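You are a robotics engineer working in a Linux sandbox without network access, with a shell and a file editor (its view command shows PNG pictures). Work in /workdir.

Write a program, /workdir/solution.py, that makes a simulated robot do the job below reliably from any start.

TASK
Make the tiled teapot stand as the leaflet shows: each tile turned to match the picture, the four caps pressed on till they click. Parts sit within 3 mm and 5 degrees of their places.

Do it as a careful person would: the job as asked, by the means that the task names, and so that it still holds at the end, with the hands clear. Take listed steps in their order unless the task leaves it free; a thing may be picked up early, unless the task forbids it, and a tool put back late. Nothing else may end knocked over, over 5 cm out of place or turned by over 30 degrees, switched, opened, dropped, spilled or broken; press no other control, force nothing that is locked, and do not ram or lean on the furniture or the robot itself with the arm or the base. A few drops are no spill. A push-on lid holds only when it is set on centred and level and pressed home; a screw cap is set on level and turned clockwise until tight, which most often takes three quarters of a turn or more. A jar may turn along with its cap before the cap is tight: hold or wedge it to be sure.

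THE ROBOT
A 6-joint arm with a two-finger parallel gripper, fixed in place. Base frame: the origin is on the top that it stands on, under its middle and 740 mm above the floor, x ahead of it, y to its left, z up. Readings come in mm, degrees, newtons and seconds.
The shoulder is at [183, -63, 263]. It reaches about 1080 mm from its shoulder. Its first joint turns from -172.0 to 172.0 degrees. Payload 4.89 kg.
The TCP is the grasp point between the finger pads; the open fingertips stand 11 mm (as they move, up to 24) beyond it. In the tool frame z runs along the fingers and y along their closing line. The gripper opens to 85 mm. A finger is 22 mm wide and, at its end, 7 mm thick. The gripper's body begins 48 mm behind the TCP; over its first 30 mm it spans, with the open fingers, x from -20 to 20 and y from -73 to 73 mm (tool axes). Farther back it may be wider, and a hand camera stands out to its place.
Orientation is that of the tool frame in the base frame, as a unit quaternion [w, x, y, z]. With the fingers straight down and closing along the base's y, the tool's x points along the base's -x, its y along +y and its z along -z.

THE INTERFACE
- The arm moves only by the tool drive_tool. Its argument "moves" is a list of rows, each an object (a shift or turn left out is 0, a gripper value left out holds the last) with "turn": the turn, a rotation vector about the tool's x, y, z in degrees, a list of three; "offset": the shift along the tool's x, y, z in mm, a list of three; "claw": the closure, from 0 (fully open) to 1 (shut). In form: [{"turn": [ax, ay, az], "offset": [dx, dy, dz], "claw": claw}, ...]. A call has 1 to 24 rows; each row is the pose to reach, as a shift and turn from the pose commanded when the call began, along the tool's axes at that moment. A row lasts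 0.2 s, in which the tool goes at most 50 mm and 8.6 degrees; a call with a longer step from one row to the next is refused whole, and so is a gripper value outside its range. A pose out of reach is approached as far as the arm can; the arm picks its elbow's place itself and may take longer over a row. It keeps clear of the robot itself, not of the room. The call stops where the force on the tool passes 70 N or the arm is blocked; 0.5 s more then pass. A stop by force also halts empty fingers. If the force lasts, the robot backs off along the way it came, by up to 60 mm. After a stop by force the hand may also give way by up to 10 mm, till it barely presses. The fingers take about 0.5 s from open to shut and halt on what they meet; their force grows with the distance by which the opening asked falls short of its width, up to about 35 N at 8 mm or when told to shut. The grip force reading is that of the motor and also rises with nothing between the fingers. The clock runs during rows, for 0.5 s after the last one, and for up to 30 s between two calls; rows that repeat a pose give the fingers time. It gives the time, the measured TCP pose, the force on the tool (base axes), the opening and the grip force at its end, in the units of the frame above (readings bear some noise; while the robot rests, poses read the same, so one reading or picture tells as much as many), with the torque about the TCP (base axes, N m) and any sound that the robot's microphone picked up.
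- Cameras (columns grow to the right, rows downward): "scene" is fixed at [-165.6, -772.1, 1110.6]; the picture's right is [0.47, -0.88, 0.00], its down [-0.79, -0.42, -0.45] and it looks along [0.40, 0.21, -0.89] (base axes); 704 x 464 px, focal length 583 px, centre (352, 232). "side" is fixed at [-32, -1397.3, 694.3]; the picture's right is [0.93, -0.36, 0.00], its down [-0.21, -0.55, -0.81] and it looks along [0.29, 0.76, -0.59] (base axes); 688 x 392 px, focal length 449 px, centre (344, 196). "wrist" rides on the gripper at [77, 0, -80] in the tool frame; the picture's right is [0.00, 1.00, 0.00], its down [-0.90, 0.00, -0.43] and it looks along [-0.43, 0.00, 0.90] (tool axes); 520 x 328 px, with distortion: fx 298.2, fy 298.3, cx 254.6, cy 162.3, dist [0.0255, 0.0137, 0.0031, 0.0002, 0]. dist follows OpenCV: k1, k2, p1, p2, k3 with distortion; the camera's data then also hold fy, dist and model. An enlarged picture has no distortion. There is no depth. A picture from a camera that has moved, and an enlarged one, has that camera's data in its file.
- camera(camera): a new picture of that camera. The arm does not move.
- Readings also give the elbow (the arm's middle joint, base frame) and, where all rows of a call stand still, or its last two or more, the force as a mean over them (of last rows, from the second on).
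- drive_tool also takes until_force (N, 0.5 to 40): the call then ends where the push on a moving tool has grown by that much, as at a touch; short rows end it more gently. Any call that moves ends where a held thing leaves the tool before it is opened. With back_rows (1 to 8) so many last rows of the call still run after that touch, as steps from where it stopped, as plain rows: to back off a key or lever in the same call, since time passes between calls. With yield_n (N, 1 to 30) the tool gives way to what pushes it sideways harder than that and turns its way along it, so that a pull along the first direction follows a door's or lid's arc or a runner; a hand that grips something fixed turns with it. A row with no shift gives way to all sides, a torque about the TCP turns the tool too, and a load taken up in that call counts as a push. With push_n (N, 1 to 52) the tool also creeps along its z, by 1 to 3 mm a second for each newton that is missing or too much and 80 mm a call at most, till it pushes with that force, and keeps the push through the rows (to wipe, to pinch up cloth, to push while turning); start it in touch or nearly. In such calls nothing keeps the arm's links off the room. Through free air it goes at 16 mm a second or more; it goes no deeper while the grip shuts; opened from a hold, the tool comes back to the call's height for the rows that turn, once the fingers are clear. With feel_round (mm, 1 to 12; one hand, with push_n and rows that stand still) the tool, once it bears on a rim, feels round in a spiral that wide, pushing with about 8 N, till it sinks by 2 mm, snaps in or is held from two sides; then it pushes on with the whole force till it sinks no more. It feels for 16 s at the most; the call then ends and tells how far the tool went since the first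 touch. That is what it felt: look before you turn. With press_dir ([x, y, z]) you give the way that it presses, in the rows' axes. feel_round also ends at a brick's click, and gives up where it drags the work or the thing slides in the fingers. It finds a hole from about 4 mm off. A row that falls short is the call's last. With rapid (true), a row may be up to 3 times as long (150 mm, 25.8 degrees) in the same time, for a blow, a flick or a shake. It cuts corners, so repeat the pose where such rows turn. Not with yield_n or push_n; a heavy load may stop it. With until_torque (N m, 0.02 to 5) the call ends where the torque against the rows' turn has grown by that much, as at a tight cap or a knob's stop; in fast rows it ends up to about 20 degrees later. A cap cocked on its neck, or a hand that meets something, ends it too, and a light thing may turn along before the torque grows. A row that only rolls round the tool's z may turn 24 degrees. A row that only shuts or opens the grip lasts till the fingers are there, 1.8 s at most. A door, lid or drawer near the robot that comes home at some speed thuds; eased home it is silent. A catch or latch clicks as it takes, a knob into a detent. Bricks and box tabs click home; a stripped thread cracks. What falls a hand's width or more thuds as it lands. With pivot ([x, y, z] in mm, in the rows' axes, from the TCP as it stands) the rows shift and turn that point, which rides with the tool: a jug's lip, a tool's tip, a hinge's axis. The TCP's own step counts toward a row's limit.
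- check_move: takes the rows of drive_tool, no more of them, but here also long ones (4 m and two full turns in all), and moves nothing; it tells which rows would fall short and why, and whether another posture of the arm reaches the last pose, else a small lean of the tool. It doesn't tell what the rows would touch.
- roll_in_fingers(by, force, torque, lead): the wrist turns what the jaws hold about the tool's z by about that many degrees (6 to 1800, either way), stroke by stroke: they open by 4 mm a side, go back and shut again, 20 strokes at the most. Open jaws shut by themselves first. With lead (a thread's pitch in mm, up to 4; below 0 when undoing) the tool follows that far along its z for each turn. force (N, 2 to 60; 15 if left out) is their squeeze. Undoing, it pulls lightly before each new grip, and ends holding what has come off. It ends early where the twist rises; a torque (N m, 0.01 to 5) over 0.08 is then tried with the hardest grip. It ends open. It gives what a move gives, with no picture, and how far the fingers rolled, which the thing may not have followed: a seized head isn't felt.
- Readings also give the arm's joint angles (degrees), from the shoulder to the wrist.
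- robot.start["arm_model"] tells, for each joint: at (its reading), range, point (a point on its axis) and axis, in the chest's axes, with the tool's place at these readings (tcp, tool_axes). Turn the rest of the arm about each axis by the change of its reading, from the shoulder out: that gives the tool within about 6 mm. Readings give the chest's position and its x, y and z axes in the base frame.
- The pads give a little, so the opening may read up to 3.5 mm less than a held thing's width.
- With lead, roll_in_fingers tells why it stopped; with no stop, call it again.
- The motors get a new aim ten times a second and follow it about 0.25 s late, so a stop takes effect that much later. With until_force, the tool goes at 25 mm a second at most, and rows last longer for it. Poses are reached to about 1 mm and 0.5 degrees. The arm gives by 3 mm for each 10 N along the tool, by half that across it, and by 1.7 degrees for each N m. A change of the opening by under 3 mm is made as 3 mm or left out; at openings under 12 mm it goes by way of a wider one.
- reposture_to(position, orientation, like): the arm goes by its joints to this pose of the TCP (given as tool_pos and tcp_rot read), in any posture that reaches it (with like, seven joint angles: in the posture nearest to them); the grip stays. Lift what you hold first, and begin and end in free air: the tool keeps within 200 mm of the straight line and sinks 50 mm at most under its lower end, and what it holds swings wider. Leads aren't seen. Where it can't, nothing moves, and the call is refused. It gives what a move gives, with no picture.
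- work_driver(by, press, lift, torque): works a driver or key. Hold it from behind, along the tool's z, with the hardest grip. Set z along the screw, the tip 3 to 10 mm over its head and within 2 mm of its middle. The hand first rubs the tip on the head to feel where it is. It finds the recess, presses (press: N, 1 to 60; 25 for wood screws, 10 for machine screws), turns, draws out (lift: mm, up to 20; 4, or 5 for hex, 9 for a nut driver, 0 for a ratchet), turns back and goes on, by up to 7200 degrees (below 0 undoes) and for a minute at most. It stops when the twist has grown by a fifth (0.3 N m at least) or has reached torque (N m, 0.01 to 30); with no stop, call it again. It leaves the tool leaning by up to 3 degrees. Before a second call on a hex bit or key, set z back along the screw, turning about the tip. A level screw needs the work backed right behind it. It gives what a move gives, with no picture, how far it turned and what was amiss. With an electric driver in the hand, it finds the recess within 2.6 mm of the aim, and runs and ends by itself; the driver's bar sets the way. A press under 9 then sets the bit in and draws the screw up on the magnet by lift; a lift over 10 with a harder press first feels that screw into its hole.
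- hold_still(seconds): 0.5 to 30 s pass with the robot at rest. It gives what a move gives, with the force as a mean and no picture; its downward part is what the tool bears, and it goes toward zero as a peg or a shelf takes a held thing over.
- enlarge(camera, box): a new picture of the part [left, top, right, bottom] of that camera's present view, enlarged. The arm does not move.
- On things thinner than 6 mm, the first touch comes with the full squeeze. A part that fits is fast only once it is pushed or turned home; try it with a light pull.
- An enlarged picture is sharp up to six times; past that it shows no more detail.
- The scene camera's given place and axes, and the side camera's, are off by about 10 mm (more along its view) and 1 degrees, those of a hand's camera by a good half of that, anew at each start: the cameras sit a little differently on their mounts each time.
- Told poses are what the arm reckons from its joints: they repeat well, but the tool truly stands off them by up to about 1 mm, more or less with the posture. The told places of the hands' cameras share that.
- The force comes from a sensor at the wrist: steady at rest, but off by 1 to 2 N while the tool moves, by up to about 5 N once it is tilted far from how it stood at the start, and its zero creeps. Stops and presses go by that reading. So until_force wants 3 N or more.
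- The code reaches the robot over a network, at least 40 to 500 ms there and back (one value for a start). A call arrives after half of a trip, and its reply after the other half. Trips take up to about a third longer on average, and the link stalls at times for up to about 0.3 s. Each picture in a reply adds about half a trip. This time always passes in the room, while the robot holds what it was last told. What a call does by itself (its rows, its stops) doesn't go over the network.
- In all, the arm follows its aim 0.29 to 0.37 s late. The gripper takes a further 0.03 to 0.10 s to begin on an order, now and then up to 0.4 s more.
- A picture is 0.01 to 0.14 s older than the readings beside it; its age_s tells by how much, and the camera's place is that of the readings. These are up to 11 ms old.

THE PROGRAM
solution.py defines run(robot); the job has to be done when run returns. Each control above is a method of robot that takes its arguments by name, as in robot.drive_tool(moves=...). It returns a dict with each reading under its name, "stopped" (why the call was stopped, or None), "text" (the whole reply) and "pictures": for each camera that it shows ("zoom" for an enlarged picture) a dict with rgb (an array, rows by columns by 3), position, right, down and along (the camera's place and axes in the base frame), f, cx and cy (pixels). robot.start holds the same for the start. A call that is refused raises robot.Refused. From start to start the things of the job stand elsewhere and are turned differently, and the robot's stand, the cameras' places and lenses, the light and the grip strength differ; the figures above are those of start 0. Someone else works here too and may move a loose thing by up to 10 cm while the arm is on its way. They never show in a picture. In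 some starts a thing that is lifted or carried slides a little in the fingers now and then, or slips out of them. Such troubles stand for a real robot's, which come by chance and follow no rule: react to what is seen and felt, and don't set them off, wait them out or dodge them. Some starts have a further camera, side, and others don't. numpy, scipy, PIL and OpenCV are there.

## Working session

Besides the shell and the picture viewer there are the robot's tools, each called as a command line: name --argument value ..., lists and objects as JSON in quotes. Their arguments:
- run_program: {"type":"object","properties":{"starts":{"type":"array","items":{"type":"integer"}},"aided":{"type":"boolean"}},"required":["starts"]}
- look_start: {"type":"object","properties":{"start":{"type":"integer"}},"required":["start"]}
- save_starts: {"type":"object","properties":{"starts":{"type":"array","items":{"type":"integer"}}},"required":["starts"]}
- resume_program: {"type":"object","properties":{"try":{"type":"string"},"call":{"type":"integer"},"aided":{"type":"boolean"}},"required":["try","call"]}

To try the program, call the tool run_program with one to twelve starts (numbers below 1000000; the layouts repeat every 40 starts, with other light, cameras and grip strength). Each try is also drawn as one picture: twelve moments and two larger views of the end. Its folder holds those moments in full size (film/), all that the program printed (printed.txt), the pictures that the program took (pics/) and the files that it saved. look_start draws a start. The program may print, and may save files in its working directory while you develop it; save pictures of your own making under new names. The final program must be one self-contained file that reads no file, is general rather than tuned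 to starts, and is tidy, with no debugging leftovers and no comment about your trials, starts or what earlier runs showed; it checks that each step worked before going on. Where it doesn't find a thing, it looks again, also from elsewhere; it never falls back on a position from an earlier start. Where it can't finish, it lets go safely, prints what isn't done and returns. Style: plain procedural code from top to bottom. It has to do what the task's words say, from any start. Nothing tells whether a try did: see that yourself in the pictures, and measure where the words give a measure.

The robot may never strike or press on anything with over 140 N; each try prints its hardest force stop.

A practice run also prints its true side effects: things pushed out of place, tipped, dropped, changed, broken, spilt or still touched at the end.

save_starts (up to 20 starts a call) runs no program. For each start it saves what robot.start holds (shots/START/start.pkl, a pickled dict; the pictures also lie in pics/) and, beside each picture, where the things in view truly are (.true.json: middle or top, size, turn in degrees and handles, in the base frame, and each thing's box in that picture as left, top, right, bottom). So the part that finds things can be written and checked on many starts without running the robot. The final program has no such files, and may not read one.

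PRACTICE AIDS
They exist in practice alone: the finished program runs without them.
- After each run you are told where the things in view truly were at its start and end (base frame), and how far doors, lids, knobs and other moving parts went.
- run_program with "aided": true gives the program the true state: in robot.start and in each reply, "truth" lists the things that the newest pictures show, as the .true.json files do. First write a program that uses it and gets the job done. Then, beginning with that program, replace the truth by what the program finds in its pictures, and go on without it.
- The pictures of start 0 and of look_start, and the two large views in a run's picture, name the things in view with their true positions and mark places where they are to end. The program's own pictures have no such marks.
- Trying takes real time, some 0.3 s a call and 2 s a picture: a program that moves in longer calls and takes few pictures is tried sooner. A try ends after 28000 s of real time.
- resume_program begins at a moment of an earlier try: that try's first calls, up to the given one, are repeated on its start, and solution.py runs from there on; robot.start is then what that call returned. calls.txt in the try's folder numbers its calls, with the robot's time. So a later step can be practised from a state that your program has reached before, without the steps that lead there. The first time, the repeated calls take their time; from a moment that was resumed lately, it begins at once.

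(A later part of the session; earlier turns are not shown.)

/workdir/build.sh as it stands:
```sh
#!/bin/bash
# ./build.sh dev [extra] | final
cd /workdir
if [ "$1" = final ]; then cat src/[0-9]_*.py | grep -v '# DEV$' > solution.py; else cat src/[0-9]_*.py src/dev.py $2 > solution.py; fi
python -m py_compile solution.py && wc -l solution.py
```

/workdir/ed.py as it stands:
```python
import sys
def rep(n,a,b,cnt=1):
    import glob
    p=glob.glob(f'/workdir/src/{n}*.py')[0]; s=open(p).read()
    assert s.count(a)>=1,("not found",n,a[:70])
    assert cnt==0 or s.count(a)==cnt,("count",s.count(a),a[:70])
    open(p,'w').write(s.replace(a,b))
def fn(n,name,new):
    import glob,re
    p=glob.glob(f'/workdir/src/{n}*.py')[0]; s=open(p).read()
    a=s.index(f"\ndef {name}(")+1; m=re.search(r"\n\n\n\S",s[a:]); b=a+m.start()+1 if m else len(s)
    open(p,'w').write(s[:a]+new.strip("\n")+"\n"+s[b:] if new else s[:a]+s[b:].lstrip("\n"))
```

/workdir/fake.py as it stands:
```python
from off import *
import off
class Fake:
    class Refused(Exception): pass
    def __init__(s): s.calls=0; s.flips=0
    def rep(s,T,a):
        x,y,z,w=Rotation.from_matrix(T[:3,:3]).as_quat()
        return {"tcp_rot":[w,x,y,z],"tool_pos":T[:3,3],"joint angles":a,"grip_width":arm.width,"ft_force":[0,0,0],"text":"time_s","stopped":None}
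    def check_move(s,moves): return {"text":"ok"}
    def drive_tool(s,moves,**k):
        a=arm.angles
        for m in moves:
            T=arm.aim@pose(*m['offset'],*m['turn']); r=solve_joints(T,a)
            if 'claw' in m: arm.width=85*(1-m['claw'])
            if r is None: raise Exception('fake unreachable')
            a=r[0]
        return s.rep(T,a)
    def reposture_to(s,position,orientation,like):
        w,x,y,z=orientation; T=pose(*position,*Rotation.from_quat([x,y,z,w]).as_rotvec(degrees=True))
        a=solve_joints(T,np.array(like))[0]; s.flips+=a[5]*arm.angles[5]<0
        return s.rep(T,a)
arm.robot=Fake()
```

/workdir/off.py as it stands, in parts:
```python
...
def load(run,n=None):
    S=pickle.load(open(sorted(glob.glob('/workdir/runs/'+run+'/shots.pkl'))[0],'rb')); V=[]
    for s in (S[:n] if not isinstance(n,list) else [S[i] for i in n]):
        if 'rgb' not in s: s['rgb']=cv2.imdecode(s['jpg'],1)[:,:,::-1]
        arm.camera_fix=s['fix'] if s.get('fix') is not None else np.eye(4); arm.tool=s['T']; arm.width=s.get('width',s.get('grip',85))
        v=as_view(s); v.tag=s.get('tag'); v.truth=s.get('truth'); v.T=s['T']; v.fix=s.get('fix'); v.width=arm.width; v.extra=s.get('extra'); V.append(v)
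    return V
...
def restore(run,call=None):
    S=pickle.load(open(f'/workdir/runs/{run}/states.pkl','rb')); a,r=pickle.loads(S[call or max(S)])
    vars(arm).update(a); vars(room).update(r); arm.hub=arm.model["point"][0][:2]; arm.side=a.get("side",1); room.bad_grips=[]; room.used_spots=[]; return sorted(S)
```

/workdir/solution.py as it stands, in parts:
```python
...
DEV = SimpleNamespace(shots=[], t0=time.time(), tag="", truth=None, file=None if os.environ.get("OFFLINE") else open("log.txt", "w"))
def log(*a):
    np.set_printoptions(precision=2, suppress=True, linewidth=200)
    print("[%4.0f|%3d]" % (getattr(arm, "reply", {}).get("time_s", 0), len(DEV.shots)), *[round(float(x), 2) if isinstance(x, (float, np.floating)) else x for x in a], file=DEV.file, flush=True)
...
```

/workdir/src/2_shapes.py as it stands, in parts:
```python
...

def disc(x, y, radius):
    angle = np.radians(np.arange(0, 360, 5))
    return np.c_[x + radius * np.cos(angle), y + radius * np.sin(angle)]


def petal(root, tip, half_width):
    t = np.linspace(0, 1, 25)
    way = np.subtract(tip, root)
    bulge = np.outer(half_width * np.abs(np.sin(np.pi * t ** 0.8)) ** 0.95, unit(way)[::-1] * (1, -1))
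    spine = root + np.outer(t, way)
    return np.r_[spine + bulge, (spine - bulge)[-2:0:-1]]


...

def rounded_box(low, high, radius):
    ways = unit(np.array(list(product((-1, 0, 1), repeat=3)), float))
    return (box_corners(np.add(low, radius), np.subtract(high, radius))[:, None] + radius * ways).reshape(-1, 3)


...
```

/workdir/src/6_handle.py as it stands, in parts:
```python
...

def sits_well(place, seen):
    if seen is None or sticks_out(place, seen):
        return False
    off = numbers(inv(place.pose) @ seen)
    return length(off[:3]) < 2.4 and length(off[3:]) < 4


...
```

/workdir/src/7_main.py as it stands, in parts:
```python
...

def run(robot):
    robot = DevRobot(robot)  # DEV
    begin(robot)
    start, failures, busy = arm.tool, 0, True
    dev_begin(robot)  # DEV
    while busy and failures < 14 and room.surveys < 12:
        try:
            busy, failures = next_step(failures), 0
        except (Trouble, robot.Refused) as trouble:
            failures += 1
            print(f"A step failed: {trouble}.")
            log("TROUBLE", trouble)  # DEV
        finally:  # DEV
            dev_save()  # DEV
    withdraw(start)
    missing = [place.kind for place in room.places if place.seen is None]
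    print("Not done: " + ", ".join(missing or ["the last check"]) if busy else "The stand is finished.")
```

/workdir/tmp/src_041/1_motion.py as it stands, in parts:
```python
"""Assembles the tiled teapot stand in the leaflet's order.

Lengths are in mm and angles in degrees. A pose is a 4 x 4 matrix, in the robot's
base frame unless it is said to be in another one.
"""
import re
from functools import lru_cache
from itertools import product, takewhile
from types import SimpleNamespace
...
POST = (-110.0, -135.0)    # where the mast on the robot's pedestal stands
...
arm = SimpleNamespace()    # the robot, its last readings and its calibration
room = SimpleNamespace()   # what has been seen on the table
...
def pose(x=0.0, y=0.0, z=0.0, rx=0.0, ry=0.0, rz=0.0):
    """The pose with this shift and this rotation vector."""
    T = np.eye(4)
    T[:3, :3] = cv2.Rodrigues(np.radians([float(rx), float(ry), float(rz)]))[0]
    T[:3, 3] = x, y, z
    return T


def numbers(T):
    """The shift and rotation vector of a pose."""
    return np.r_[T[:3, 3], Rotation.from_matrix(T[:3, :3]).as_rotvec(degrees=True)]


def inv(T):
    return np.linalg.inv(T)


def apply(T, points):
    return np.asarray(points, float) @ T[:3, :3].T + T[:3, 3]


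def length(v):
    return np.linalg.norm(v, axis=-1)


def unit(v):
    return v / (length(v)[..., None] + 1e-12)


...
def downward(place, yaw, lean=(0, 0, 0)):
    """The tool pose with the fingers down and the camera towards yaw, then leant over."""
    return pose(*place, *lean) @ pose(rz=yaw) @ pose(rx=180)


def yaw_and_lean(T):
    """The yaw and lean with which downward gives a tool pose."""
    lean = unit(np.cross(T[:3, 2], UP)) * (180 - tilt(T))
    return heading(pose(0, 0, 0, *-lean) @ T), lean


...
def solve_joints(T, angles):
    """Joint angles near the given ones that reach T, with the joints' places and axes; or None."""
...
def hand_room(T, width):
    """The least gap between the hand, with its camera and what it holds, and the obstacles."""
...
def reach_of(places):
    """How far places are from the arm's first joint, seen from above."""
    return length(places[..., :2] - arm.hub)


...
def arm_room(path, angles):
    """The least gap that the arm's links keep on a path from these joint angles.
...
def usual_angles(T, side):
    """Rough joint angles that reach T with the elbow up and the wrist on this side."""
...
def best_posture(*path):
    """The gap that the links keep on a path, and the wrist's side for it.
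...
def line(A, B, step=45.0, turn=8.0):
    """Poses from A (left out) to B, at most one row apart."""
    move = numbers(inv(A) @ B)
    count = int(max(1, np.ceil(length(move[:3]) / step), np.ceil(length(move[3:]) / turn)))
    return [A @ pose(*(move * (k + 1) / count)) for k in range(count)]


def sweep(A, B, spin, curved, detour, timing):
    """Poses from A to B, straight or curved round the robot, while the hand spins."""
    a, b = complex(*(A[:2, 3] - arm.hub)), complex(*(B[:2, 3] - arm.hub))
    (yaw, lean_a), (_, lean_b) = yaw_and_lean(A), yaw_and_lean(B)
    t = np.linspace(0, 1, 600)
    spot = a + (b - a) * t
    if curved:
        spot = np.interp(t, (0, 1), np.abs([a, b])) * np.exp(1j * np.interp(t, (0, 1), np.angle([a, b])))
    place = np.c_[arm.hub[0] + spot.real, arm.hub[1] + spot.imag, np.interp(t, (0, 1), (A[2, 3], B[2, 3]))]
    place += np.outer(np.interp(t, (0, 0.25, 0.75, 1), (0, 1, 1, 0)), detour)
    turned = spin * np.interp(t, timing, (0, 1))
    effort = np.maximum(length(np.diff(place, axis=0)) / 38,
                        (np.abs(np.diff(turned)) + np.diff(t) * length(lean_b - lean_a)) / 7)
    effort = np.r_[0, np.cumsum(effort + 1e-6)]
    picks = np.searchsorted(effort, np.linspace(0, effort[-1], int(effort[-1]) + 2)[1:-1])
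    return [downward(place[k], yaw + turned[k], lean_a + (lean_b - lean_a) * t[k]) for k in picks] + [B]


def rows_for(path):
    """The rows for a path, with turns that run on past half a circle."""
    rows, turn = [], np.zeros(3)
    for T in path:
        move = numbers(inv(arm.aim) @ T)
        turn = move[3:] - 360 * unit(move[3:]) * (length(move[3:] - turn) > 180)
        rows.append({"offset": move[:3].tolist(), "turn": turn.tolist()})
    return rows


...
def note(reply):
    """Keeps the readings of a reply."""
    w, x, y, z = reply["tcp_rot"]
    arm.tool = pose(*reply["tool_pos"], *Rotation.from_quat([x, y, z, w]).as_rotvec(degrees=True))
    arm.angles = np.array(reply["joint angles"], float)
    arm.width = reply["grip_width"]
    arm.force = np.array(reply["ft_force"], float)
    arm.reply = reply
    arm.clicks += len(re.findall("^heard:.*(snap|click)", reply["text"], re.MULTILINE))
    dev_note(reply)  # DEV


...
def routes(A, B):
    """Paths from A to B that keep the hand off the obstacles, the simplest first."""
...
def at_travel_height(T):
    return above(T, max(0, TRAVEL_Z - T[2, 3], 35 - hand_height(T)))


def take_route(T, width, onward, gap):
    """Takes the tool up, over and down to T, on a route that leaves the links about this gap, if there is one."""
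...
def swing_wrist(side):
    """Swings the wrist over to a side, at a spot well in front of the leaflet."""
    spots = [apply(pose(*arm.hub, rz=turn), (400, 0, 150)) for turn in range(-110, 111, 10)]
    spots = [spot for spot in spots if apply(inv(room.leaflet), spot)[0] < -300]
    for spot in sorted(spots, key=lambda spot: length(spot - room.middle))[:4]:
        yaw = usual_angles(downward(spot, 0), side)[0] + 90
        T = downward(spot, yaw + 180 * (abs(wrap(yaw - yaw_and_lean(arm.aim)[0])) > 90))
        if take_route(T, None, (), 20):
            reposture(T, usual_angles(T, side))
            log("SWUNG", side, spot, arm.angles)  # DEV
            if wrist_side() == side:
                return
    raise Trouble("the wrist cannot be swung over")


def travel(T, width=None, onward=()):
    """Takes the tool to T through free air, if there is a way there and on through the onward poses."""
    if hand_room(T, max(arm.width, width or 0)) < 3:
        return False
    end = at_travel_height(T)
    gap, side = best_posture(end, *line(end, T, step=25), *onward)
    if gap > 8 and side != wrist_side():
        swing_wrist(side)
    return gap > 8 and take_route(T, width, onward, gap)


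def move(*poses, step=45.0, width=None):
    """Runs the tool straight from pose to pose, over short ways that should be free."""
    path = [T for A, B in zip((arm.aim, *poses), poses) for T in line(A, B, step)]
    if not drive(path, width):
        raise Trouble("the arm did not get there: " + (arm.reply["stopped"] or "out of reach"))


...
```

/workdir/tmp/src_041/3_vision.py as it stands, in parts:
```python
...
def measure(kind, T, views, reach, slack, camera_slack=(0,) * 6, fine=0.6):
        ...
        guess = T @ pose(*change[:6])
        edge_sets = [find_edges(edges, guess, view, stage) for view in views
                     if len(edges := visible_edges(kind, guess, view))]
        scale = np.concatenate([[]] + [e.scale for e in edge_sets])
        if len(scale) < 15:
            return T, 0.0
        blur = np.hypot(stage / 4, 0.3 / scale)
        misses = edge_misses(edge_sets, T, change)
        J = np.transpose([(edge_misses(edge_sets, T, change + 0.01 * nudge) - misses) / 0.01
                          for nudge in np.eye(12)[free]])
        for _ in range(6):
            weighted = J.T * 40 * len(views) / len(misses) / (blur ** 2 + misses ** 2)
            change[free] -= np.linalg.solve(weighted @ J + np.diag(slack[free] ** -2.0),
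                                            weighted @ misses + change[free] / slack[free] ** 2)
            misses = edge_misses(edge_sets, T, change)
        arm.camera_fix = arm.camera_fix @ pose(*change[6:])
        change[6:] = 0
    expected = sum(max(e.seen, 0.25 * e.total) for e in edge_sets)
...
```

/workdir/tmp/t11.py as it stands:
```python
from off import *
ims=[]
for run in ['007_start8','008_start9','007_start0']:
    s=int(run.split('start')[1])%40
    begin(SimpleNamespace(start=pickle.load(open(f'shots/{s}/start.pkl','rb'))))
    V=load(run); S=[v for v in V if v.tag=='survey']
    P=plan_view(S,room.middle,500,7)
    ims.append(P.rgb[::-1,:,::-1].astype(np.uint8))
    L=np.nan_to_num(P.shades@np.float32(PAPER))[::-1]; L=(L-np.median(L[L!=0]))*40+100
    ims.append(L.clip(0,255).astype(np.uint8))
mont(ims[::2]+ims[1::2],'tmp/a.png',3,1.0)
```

```bash
cd /workdir && cat > t16.py <<'E'
from fake import *
import off
for run,i,j in (('042_start92',211,205),('041_start123',7,0)):
    v,w=load(run,[i,j]); calls=restore(run); restore(run,calls[0]); arm.held=None; arm.width=85; arm.side=1
    if '123' in run: room.leaflet=None
    A=v.T; print(run,'at',A[:3,3],yaw_and_lean(A),'reach',reach_of(A[:3,3]))
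    a=solve_joints(A,usual_angles(A,1))[0]; print(a,'arm_room',arm_room([A],a),'hand',hand_room(A,85),best_posture(A))
    arm.aim=arm.tool=A; arm.angles=a
    for pt in ((0,-750,0),(150,-850,0),(200,-550,0)):
        for yaw in (0,90,180,270):
            B=downward((*pt[:2],300),yaw); t=time.time()
            rs=list(routes(A,B)); g=[arm_room(r,a) for r in rs]
            print(pt,yaw,best_posture(B),len(rs),np.sort(g)[::-1][:4],round(time.time()-t,1))
E
python t16.py
```

```text
042_start92 at [  62.2 -206.4  310.8] (np.float64(47.38994207718601), array([ 0.16,  0.2 , -0.  ])) reach 206.41172447319943
[-129.46  -51.6     0.    137.78   86.19   90.26    3.16] arm_room 27.73085745564282 hand 55.39672571830471 (np.float64(27.73085745564282), 1)
(0, -750, 0) 0 (np.float64(28.13471855429617), 1) 112 [-11.68 -11.68 -11.68 -11.68] 1.1
(0, -750, 0) 90 (np.float64(28.078346555703376), 1) 112 [-11.63 -11.64 -11.67 -11.68] 1.0
(0, -750, 0) 180 (np.float64(28.061629511194326), 1) 112 [-11.38 -11.67 -11.68 -11.68] 1.1
(0, -750, 0) 270 (np.float64(28.118011161215463), 1) 112 [-11.67 -11.69 -11.95 -13.15] 1.1
(150, -850, 0) 0 (np.float64(90.72100561204445), 1) 112 [-11.41 -11.41 -11.41 -11.42] 1.2
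(150, -850, 0) 90 (np.float64(90.95357413068561), 1) 112 [-11.41 -11.41 -11.41 -11.41] 1.1
(150, -850, 0) 180 (np.float64(90.94389216329976), 1) 112 [-11.41 -11.41 -11.43 -11.44] 1.1
(150, -850, 0) 270 (np.float64(-10.115282663981304), 1) 112 [-11.44 -11.44 -13.21 -13.23] 1.1
(200, -550, 0) 0 (np.float64(48.52980425786123), 1) 112 [0.64 0.63 0.63 0.63] 1.0
(200, -550, 0) 90 (np.float64(48.526420420887035), 1) 112 [0.65 0.63 0.63 0.63] 1.0
(200, -550, 0) 180 (np.float64(48.50222061923745), 1) 112 [0.83 0.65 0.63 0.63] 1.0
(200, -550, 0) 270 (np.float64(-21.911835511897095), 1) 112 [-21.91 -21.91 -21.91 -21.91] 1.0
041_start123 at [ -16.5 -190.8  329.9] (np.float64(117.83654033924418), array([-0.18, -0.29,  0.  ])) reach 205.56480729930405
[-153.05  -51.75    0.    135.     83.07   89.71  -90.89] arm_room 28.204429216442605 hand 62.95410596275437 (np.float64(28.204429216442605), 1)
(0, -750, 0) 0 (np.float64(28.21262850006397), 1) 112 [-inf -inf -inf -inf] 0.5
(0, -750, 0) 90 (np.float64(28.164812220869237), 1) 112 [-inf -inf -inf -inf] 0.5
(0, -750, 0) 180 (np.float64(28.170997260061853), 1) 112 [-inf -inf -inf -inf] 0.5
(0, -750, 0) 270 (np.float64(28.218825149248943), 1) 112 [-inf -inf -inf -inf] 0.5
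(150, -850, 0) 0 (np.float64(91.67117625752365), 1) 112 [-inf -inf -inf -inf] 0.5
(150, -850, 0) 90 (np.float64(91.84095317844852), 1) 112 [-inf -inf -inf -inf] 0.6
(150, -850, 0) 180 (np.float64(91.75721147500504), 1) 112 [-inf -inf -inf -inf] 0.6
(150, -850, 0) 270 (np.float64(-10.050645386477441), 1) 112 [-inf -inf -inf -inf] 0.6
(200, -550, 0) 0 (np.float64(48.57427658510181), 1) 112 [-8.25 -8.36 -8.37 -8.59] 0.7
(200, -550, 0) 90 (np.float64(48.56367171999224), 1) 112 [-8.24 -8.25 -8.25 -8.25] 0.7
(200, -550, 0) 180 (np.float64(48.546651579683044), 1) 112 [-8.25 -8.37 -8.48 -8.54] 0.7
(200, -550, 0) 270 (np.float64(-21.96171213737088), 1) 112 [-21.96 -21.96 -21.96 -21.99] 0.7
```

```bash
cd /workdir && python - <<'E'
from ed import *
rep(1,'''def travel(T, width=None, onward=()):''','''def turn_from_mast():
    """Turns the arm away from the mast, which bars its way outward, if it is drawn in beside it."""
    turned = pose(*arm.hub, rz=-40 * np.sign(arm.angles[0])) @ pose(*-arm.hub) @ at_travel_height(arm.aim)
    return length(arm.aim[:2, 3] - POST) < 260 and take_route(turned, None, (), 20)


def travel(T, width=None, onward=()):''')
rep(1,'''    return gap > 8 and take_route(T, width, onward, gap)
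''','''    return gap > 8 and (take_route(T, width, onward, gap) or (turn_from_mast() and take_route(T, width, onward, gap)))
''')
E
cat > t16.py <<'E'
from fake import *
import off
for run,i,j in (('042_start92',211,205),('041_start123',7,0)):
    v,w=load(run,[i,j]); calls=restore(run); restore(run,calls[0]); arm.held=None; arm.width=85; arm.side=1; arm.robot=Fake()
    if '123' in run: room.leaflet=None
    A=v.T
    a=solve_joints(A,usual_angles(A,1))[0]
    for pt in ((0,-750,0),(150,-850,0),(200,-550,0)):
        for yaw in (0,90,180):
            arm.aim=arm.tool=A; arm.angles=a
            print(pt,yaw,travel(downward((*pt[:2],300),yaw)),end='; ')
    print()
E
python t16.py
```

```text
(0, -750, 0) 0 True; (0, -750, 0) 90 True; (0, -750, 0) 180 True; (150, -850, 0) 0 True; (150, -850, 0) 90 True; (150, -850, 0) 180 True; (200, -550, 0) 0 True; (200, -550, 0) 90 True; (200, -550, 0) 180 True; 
(0, -750, 0) 0 False; (0, -750, 0) 90 False; (0, -750, 0) 180 False; (150, -850, 0) 0 False; (150, -850, 0) 90 False; (150, -850, 0) 180 False; (200, -550, 0) 0 False; (200, -550, 0) 90 False; (200, -550, 0) 180 False; 
```

```bash
cd /workdir && python - <<'E'
from ed import *
fn(1,'turn_from_mast','''def turn_from_mast():
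    """Turns the arm away from the mast, which bars its way outward, if it is drawn in beside it."""
    turn = np.clip(arm.angles[0], -80, 80) - arm.angles[0]
    turned = pose(*arm.hub, rz=turn) @ pose(*-arm.hub) @ at_travel_height(arm.aim)
    return abs(turn) > 10 and reach_of(arm.aim[:3, 3]) < 330 and take_route(turned, None, (), 20)
''')
E
python t16.py; for r in 97 95 123; do echo "--- $r"; grep -B7 -A1 "TROUBLE\|force" runs/041_start$r/log.txt | grep -B6 "TROUBLE\|passed\|70 N" | grep -v "lies\|anchor\|bore" | sed 's/| truth.*//; s/  */ /g' | cut -c1-190 | uniq; done
```

```text
(0, -750, 0) 0 True; (0, -750, 0) 90 True; (0, -750, 0) 180 True; (150, -850, 0) 0 True; (150, -850, 0) 90 True; (150, -850, 0) 180 True; (200, -550, 0) 0 True; (200, -550, 0) 90 True; (200, -550, 0) 180 True; 
(0, -750, 0) 0 True; (0, -750, 0) 90 True; (0, -750, 0) 180 True; (150, -850, 0) 0 True; (150, -850, 0) 90 True; (150, -850, 0) 180 True; (200, -550, 0) 0 True; (200, -550, 0) 90 True; (200, -550, 0) 180 True; 
--- 97
[ 30| 5] check: [-333.48 39.94 330. ] (row 2: the arm would meet the robot's body; short by 74.0 mm and 2.0 degrees; another pos
[ 30| 5] check: [-333.48 39.94 330. ] (row 1: the arm would meet the robot's body; short by 14.0 mm and 0.0 degrees; another pos
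[ 30| 5] check: [-333.48 39.94 330. ] (row 2: the arm would meet the robot's body; short by 5.0 mm and 2.0 degrees; another post
[ 30| 5] check: [-333.48 39.94 330. ] (row 2: the arm would meet the robot's body; short by 15.0 mm and 9.0 degrees; another pos
[ 30| 5] check: [-333.48 39.94 330. ] (row 1: the arm would meet the robot's body; short by 4.0 mm and 0.0 degrees; another post
[ 38| 5] TROUBLE the arm was in its own way
--
[ 38| 5] check: [-446.47 171.31 330. ] (row 1: the arm would meet the robot's body; short by 7.0 mm and 1.0 degrees; another post
[ 38| 5] check: [-446.47 171.31 330. ] (row 10: the arm would meet the robot's body; short by 11.0 mm and 6.0 degrees; another po
[ 38| 5] check: [-446.47 171.31 330. ] (row 3: the arm would meet the robot's body; short by 19.0 mm and 10.0 degrees; another po
[ 38| 5] check: [-446.47 171.31 330. ] (row 7: the arm would meet the robot's body; short by 7.0 mm and 9.0 degrees; another post
[ 38| 5] check: [-446.47 171.31 330. ] (row 1: the arm would meet the robot's body; short by 12.0 mm and 1.0 degrees; another pos
[ 60| 5] TROUBLE the arm was in its own way
--
[1364|187] gripped 15.6 of 15.9 force [-0.5 -0.1 0.7] [ 0.14 -0.29 0.06 -0.16 0.16 0.16]
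[1367|188] held [ 0.02 -0.1 -0. ] [ 0.2 -0.03 -0.07] at [ 0. -0.03 20.33] q 1.0 w 15.6 
[1371|189] base check [1.44 0.6 0.71] 0.58
[1403|194] held [-0. -0.1 -0. ] [ 0.04 0.01 -0.09] at [ 0.04 -0.01 20.24] q 1.0 w 15.6 
[1405|194] lined up 0 [-0.22 0.22 -0.2 0.2 ]
[1407|194] lowered [ 0.02 -0.1 7.56 0.07 -0.07 0.07] F [ 0. -0.4 0.4] [0.01, -0.02, 0.0]
[1411|194] !! the tool went since the first touch: [-1.5, -0.3, -2.3] | stopped in row 6: the force on the tool passed its limit at 74 N (the readings are from after the stop); the commanded
--- 95
[ 387| 67] examine border tile [205.37 -38.65 20. ] 0.94 [(0.85, 2), (0.8, 198), (0.71, 93), (0.67, 120), (0.66, 152)]
[ 387| 68] check: [199.99 -41.75 150.78] (row 2: the arm would meet the robot's body; short by 28.0 mm and 4.0 degrees; no clear po
[ 392| 68] REPOSTURE refused
[ 393| 68] !! out of reach, approached as far as the arm can: row 1 (row 1: the arm would meet the robot's body; short by 3.0 mm and 1.0 degrees)
[ 393| 68] TROUBLE the arm did not get there: out of reach
--
[ 400| 71] -> [ 427.02 -139.59 13.37] yaw -156.28 tilt 13.3 q 1.0 
[ 400| 71] plan cost 176.84 yaw 23.19 lean 13.3 stance [0. 0. 0.] True room 120.71
[ 405| 72] pregrasp [-0.26 0.21 -0.19 0.08 0.07 0.06] 1.0
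[ 411| 72] gripped 48.0 of 47.44 force [1.5 0.2 1.2] [ 0.26 -0.31 -0.11 0.04 0.15 0.05]
[ 416| 72] !! stopped in row 6: the held thing left the tool; the commanded pose is now the measured one
[ 416| 72] TROUBLE the arm stopped on its way: stopped in row 6: the held thing left the tool; the commanded pose is now the measured one
--
[ 430| 75] placed corner tile [0. 0. 0.] [ 0. 0. -0.] q 0.0
[ 434| 76] examine border tile [ 531.11 -186.23 10. ] 3.0 [(0.71, 66)]
[ 436| 78] -> [ 476.49 -152.19 8.02] yaw -147.65 tilt 0.0 q 1.0 
[ 436| 78] plan cost 219.69 yaw -147.65 lean 0.0 stance [0. 0. 0.] True room 141.11
[ 440| 79] pregrasp [-0.31 -0.28 -0.74 -0.03 -0.17 -0.11] 1.0
[ 446| 79] TROUBLE the fingers met something on their way round the border tile
--
[ 530| 95] -> [ 365.94 -479.42 6.9 ] yaw -147.68 tilt 0.0 q 1.0 
[ 530| 95] plan cost 172.58 yaw -147.68 lean 0.0 stance [0. 0. 0.] True room 286.38
[ 542| 96] pregrasp [ 0.28 -0.37 -0.06 -0.03 0.01 0.01] 1.0
[ 547| 96] gripped 48.0 of 47.44 force [1.3 0.6 1.2] [-0.47 0. -0.52 -0.14 0.08 0.06]
[ 549| 96] !! stopped in row 6: the held thing left the tool; the commanded pose is now the measured one
[ 549| 96] TROUBLE the arm did not get there: stopped in row 6: the held thing left the tool; the commanded pose is now the measured one
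--
[1002|171] -> [ 365.52 -479.89 6.92] yaw -47.3 tilt 0.0 q 0.93 
[1002|171] plan cost 192.91 yaw -47.3 lean 0.0 stance [0. 0. 0.] True room 313.83
[1015|172] pregrasp [ 0.19 -0.1 -0.13 0.04 0.01 0.25] 1.0
[1020|172] gripped 48.0 of 47.44 force [0.4 0.8 1.2] [-0.25 0.28 -0.2 -0.05 -0.1 0.09]
[1029|172] !! stopped in row 1: the held thing left the tool; the commanded pose is now the measured one
[1029|172] TROUBLE the arm stopped on its way: stopped in row 1: the held thing left the tool; the commanded pose is now the measured one
--
[1813|287] examine cap [ 671.78 -602.13 6. ] 2.0 [(0.99, 0)]
[1829|290] -> [ 671.79 -602.17 6. ] yaw 0.0 tilt 180.0 q 0.69 
[1829|290] plan cost 207.96 yaw 45.0 lean 50.0 stance [ 0. -33. 0.] False room 385.25
[1839|291] pregrasp [0. 0. 0. 0. 0. 0.] 0.0
[1839|291] TROUBLE the cap is no longer where it was seen
--- 123
[ 30| 8] base [] None
[ 30| 8] TROUBLE the base is not to be seen
--
[ 171| 35] pregrasp [-0.61 -0.52 -0.31 0.04 -0.14 -0.13] 0.89
[ 175| 35] gripped 18.0 of 18.0 force [-0.1 0.8 0.1] [ 0.22 0.33 -0.43 -0.08 0.08 0.19]
[ 178| 36] held [ 0.01 0.68 -0.01] [ 0.04 0.01 -0.02] at [-12.06 0.01 19.81] q 0.67 w 18.0 
[ 181| 37] base check [0.45 0.75 0.25] 0.88
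[ 202| 42] held [-0. -0.84 -0.04] [-0.23 -0.04 0.01] at [-12.29 -0.03 19.81] q 0.91 w 18.0 
[ 205| 42] !! stopped in row 3: the held thing left the tool; the commanded pose is now the measured one
[ 205| 42] TROUBLE the arm did not get there: stopped in row 3: the held thing left the tool; the commanded pose is now the measured one
--
[ 219| 45] placed corner tile [0. 0. 0.] [ 0. 0. -0.] q 0.0
[ 223| 46] examine rail [ 314.81 -475.24 10. ] 3.0 [(0.9, 24)]
[ 225| 48] -> [ 315.07 -474.74 29.65] yaw 166.59 tilt 4.99 q 0.88 
[ 225| 48] plan cost 220.01 yaw -13.41 lean 4.99 stance [0. 0. 0.] True room 230.35
[ 230| 49] pregrasp [-1.53 -0.63 0.64 0.01 -0.13 -0.85] 0.72
[ 234| 49] gripped 18.0 of 18.0 force [-0.4 0. 0.7] [-0.86 0.09 -0.17 -0.1 0.15 0.05]
[ 240| 49] TROUBLE the rail did not come up cleanly
--
[ 774|152] -> [ 373.52 -833.4 16.02] yaw 6.18 tilt 0.0 q 1.0 
[ 774|152] plan cost 169.09 yaw -173.82 lean 0.0 stance [0. 0. 0.] True room 226.77
[ 778|153] pregrasp [-0.27 -0.18 -0.15 0.01 0. -0.04] 1.0
[ 782|153] gripped 48.0 of 47.44 force [-0.4 0.9 2.1] [-0.24 0.08 -0.6 -0.22 -0.13 -0.13]
[ 788|154] base check [-0.12 0.03 0.1 ] 0.85
[ 792|154] !! stopped in row 15: the held thing left the tool; the commanded pose is now the measured one
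[ 792|154] TROUBLE the arm stopped on its way: stopped in row 15: the held thing left the tool; the commanded pose is now the measured one
--
[ 858|170] -> [ 175.75 -236.98 16.4 ] yaw 89.94 tilt 180.0 q 0.97 
[ 858|170] plan cost 365.48 yaw 89.94 lean 10.0 stance [ 0. 10. 0.] False room 18.13
[ 864|171] pregrasp [-0.23 -0.51 0.01 -0.01 -0.22 0.05] 0.83
[ 869|171] gripped 18.0 of 18.0 force [0.3 0.8 0. ] [-0.15 0.06 -0.08 0.34 0.06 -0.11]
[ 874|172] held [-0. 0.52 -0.03] [-0.29 -0.05 -0.08] at [-12.35 -0.05 24.91] q 0.34 w 18.0 
[ 882|172] TROUBLE the rail did not come up cleanly
--
[ 999|197] -> [ 574.59 -467.52 7.39] yaw 89.88 tilt 180.0 q 0.99 
[ 999|197] plan cost 253.3 yaw 89.88 lean 0.0 stance [0. 0. 0.] True room 419.67
[1005|198] pregrasp [ 0.43 0.42 0.81 -0. -0.13 0.06] 1.0
[1009|198] gripped 18.0 of 18.0 force [-0.2 0.7 0.6] [ 0.81 -0.24 -0.11 0.16 -0.16 -0.2 ]
[1011|199] held [-0.01 1.02 -0.13] [ 0.24 -0.06 -0.03] at [-12.37 -0.06 26.03] q 0.79 w 18.0 
[1013|199] !! stopped in row 7: the held thing left the tool; the commanded pose is now the measured one
[1013|199] TROUBLE the arm stopped on its way: stopped in row 7: the held thing left the tool; the commanded pose is now the measured one
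```

```bash
cd /workdir && ./lg 041_start97 1403 1440 330 | sed 's/| truth.*//'; grep -h "passed its limit" runs/0{2[5-9],3*,4*}_*/log.txt -B2 -A1 | sed 's/| truth.*//; s/  */ /g; s/(the readings are from after the stop); the commanded pose is now the measured one//' | cut -c1-260; cat t11.py
```

```text
[1403|194] held [-0. -0.1 -0. ] [ 0.04 0.01 -0.09] at [ 0.04 -0.01 20.24] q 1.0 w 15.6 
[1405|194] lined up 0 [-0.22 0.22 -0.2 0.2 ]
[1407|194] lowered [ 0.02 -0.1 7.56 0.07 -0.07 0.07] F [ 0. -0.4 0.4] [0.01, -0.02, 0.0]
[1411|194] !! the tool went since the first touch: [-1.5, -0.3, -2.3] | stopped in row 6: the force on the tool passed its limit at 74 N (the readings are from after the stop); the commanded pose is now the measured one
[1411|194] felt round [ 1.34 0.82 -1.54 0.07 -0.07 0.07] F [-1.3 0. -0.2] [-0.02, -0.11, 0.0]
[1421|194] cap top 42.28 [-1. 0.2 3.6]
[1423|194] !! heard: snap
[1423|194] pressed 30 40.88 [-5.5 -1.6 29.6]
[1425|194] ===== cap [-82. 82.] call 1055
[1435|194] SWUNG -1 [ 435.88 -136.81 150. ] [-39.7 25. 0. 105.8 -49.1 -89.9 89.9]
[2336|352] lined up 0 [ 0. 0.1 -0.08 0.12]
[2338|352] lowered [-0.23 0.08 7.81 -0.02 0.01 0.21] F [-2.6 0.5 0.5] [-0.07, -0.37, -0.01]
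[2349|352] !! the tool went since the first touch: [0.4, 0.0, -3.3] | stopped in row 6: the force on the tool passed its limit at 70 N 
[2349|352] felt round [ 0.65 0.12 -1.6 -0.13 -0.02 -0.92] F [-1.4 -0.1 1.5] [-0.04, -0.24, -0.01]
--
[1405|194] lined up 0 [-0.22 0.22 -0.2 0.2 ]
[1407|194] lowered [ 0.02 -0.1 7.56 0.07 -0.07 0.07] F [ 0. -0.4 0.4] [0.01, -0.02, 0.0]
[1411|194] !! the tool went since the first touch: [-1.5, -0.3, -2.3] | stopped in row 6: the force on the tool passed its limit at 74 N 
[1411|194] felt round [ 1.34 0.82 -1.54 0.07 -0.07 0.07] F [-1.3 0. -0.2] [-0.02, -0.11, 0.0]
import glob,re,collections
C=collections.Counter(); rows=[]
for f in sorted(glob.glob('runs/0[23]*/log.txt')):
    L=[l.rstrip() for l in open(f) if not re.search('check:|anchor|SWUNG',l)]
    for i,l in enumerate(L):
        if 'heard' in l:
            nxt=next((m for m in L[i+1:] if '!!' not in m),'] end'); C[(re.search('heard: *([^|]*)',l).group(1).strip(),' '.join(nxt.split(']',1)[1].split()[:2]) if 'pressed' in nxt or ' top' in nxt else nxt.split(']',1)[1].split()[0])]+=1
        if 'cap top' in l:
            pre=[m for m in L[max(0,i-4):i] if 'heard' in m]; seq=[]
            for m in L[i+1:i+9]:
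                if 'heard' in m: seq.append('SNAP')
                elif 'pressed' in m: seq.append('%s:%s'%tuple(m.split(']',1)[1].split()[1:3]))
                else: break
            top=float(l.split('cap top')[1].split()[0])
            last=float([s for s in seq if ':' in s][-1].split(':')[1]) if any(':' in s for s in seq) else top
            rows.append((round(top-last,1),f.split('/')[1],'PRE' if pre else '',top,seq))
for k,v in C.most_common(): print(v,k)
print(len(rows),collections.Counter(r[0] for r in rows).most_common())
for r in rows:
    if r[0]<0.9 or r[2] or r[0]>2 or r[4].count('SNAP')!=1: print(r)
```

```bash
cd /workdir && ./build.sh final && awk 'length>120{print FILENAME":"FNR": "$0}' solution.py; cat > lint.py <<'E'
import ast,collections,re,builtins
src=open('solution.py').read(); tree=ast.parse(src)
loads=collections.Counter(n.id for n in ast.walk(tree) if isinstance(n,ast.Name) and isinstance(n.ctx,ast.Load))
top=set()
for n in tree.body:
    names=[n.name] if isinstance(n,(ast.FunctionDef,ast.ClassDef)) else [a.asname or a.name for a in n.names] if isinstance(n,(ast.Import,ast.ImportFrom)) else [m.id for m in ast.walk(n) if isinstance(m,ast.Name) and isinstance(m.ctx,ast.Store)]
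    top|=set(names)
    for x in names:
        if not loads[x] and x!='run': print('unused',x)
for f in tree.body:
    if isinstance(f,ast.FunctionDef):
        st={m.id for m in ast.walk(f) if isinstance(m,ast.Name) and isinstance(m.ctx,ast.Store)}|{a.arg for a in ast.walk(f) if isinstance(a,ast.arg)}|{g.name for g in ast.walk(f) if isinstance(g,ast.FunctionDef) and g is not f}|{h.name for h in ast.walk(f) if isinstance(h,ast.ExceptHandler) and h.name}
        ld={m.id for m in ast.walk(f) if isinstance(m,ast.Name) and isinstance(m.ctx,ast.Load)}
        for x in st-ld-{'_'}: print('unused local',f.name,x)
        for x in ld-st-top-set(dir(builtins)): print('undefined',f.name,x)
        for x in st&top: print('shadows',f.name,x)
        if not ast.get_docstring(f) and f.end_lineno-f.lineno>1: print('no doc',f.name)
at=collections.defaultdict(set)
for n in ast.walk(tree):
    if isinstance(n,ast.Attribute) and isinstance(n.value,ast.Name) and n.value.id in('arm','room'): at[n.value.id+'.'+n.attr].add(type(n.ctx).__name__)
print([k for k,v in at.items() if len(v)<2]); print(sorted(at))
print(re.findall(r'.*(?:DEV|log\(|dev_|truth).*',src.replace('np.log(','')))
E
python lint.py
```

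```text
1782 solution.py
shadows line move
shadows sweep spot
shadows rows_for move
shadows swing_wrist spot
no doc disc
no doc petal
no doc rounded_box
shadows measure nudge
no doc sits_well
no doc run
['arm.force']
['arm.adrift', 'arm.aim', 'arm.angles', 'arm.camera_fix', 'arm.camera_mount', 'arm.chest', 'arm.clicks', 'arm.force', 'arm.held', 'arm.hub', 'arm.lens', 'arm.model', 'arm.pictures', 'arm.reply', 'arm.robot', 'arm.side', 'arm.tool', 'arm.width', 'room.bad_grips', 'room.base', 'room.hints', 'room.known', 'room.leaflet', 'room.middle', 'room.places', 'room.plan', 'room.surveys', 'room.turned_up', 'room.used_spots']
["# Weights on log(red, green, blue) by which a material's edge makes a step of at least 1."]
```

```bash
cd /workdir && python - <<'E'
from ed import *
rep(1,'''"""Assembles the tiled teapot stand in the leaflet's order.

Lengths''','''"""Assembles the tiled teapot stand in the leaflet's order.

The two lower rails go onto the base's pins, then come the nine tiles, the two upper
rails and the four caps. Each part is found and measured with the hand camera, turned
over on the bare table if need be, lowered into its place by touch, and checked there:
a tile by sight, a rail by touch and sight, a cap by its click.

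Lengths''')
rep(1,'''    move = numbers(inv(A) @ B)
    count = int(max(1, np.ceil(length(move[:3]) / step), np.ceil(length(move[3:]) / turn)))
    return [A @ pose(*(move * (k + 1) / count)) for k in range(count)]''','''    way = numbers(inv(A) @ B)
    count = int(max(1, np.ceil(length(way[:3]) / step), np.ceil(length(way[3:]) / turn)))
    return [A @ pose(*(way * (k + 1) / count)) for k in range(count)]''')
rep(1,'''    spot = a + (b - a) * t
    if curved:
        spot = np.interp(t, (0, 1), np.abs([a, b])) * np.exp(1j * np.interp(t, (0, 1), np.angle([a, b])))
    place = np.c_[arm.hub[0] + spot.real, arm.hub[1] + spot.imag,''','''    track = a + (b - a) * t
    if curved:
        track = np.interp(t, (0, 1), np.abs([a, b])) * np.exp(1j * np.interp(t, (0, 1), np.angle([a, b])))
    place = np.c_[arm.hub[0] + track.real, arm.hub[1] + track.imag,''')
rep(1,'''        move = numbers(inv(arm.aim) @ T)
        turn = move[3:] - 360 * unit(move[3:]) * (length(move[3:] - turn) > 180)
        rows.append({"offset": move[:3].tolist(),''','''        way = numbers(inv(arm.aim) @ T)
        turn = way[3:] - 360 * unit(way[3:]) * (length(way[3:] - turn) > 180)
        rows.append({"offset": way[:3].tolist(),''')
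rep(1,'''    spots = [apply(pose(*arm.hub, rz=turn), (400, 0, 150)) for turn in range(-110, 111, 10)]
    spots = [spot for spot in spots if apply(inv(room.leaflet), spot)[0] < -300]
    for spot in sorted(spots, key=lambda spot: length(spot - room.middle))[:4]:
        yaw = usual_angles(downward(spot, 0), side)[0] + 90
        T = downward(spot, yaw''','''    points = [apply(pose(*arm.hub, rz=turn), (400, 0, 150)) for turn in range(-110, 111, 10)]
    points = [point for point in points if apply(inv(room.leaflet), point)[0] < -300]
    for point in sorted(points, key=lambda point: length(point - room.middle))[:4]:
        yaw = usual_angles(downward(point, 0), side)[0] + 90
        T = downward(point, yaw''')
rep(1,'''    arm.force = np.array(reply["ft_force"], float)
''','''    arm.force = np.array(reply["ft_force"], float)  # DEV
''')
rep(3,'''change + 0.01 * nudge) - misses) / 0.01
                          for nudge in''','''change + 0.01 * way) - misses) / 0.01
                          for way in''')
rep(2,'''def disc(x, y, radius):
''','''def disc(x, y, radius):
    """The outline of a circle."""
''')
rep(2,'''def petal(root, tip, half_width):
''','''def petal(root, tip, half_width):
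    """The outline of a painted petal or leaf."""
''')
rep(2,'''def rounded_box(low, high, radius):
''','''def rounded_box(low, high, radius):
    """Points that span a box with rounded edges."""
''')
rep(6,'''def sits_well(place, seen):
''','''def sits_well(place, seen):
    """Whether a part seen like this is near enough to its place and leaves room for its neighbours."""
''')
rep(7,'''def run(robot):
''','''def run(robot):
    """Works through the leaflet. A step that fails is begun anew from what can be seen."""
''')
E
./build.sh final; python lint.py | head -3; ./build.sh dev
```

```text
1791 solution.py
[]
['arm.adrift', 'arm.aim', 'arm.angles', 'arm.camera_fix', 'arm.camera_mount', 'arm.chest', 'arm.clicks', 'arm.held', 'arm.hub', 'arm.lens', 'arm.model', 'arm.pictures', 'arm.reply', 'arm.robot', 'arm.side', 'arm.tool', 'arm.width', 'room.bad_grips', 'room.base', 'room.hints', 'room.known', 'room.leaflet', 'room.middle', 'room.places', 'room.plan', 'room.surveys', 'room.turned_up', 'room.used_spots']
["# Weights on log(red, green, blue) by which a material's edge makes a step of at least 1."]
1886 solution.py
```

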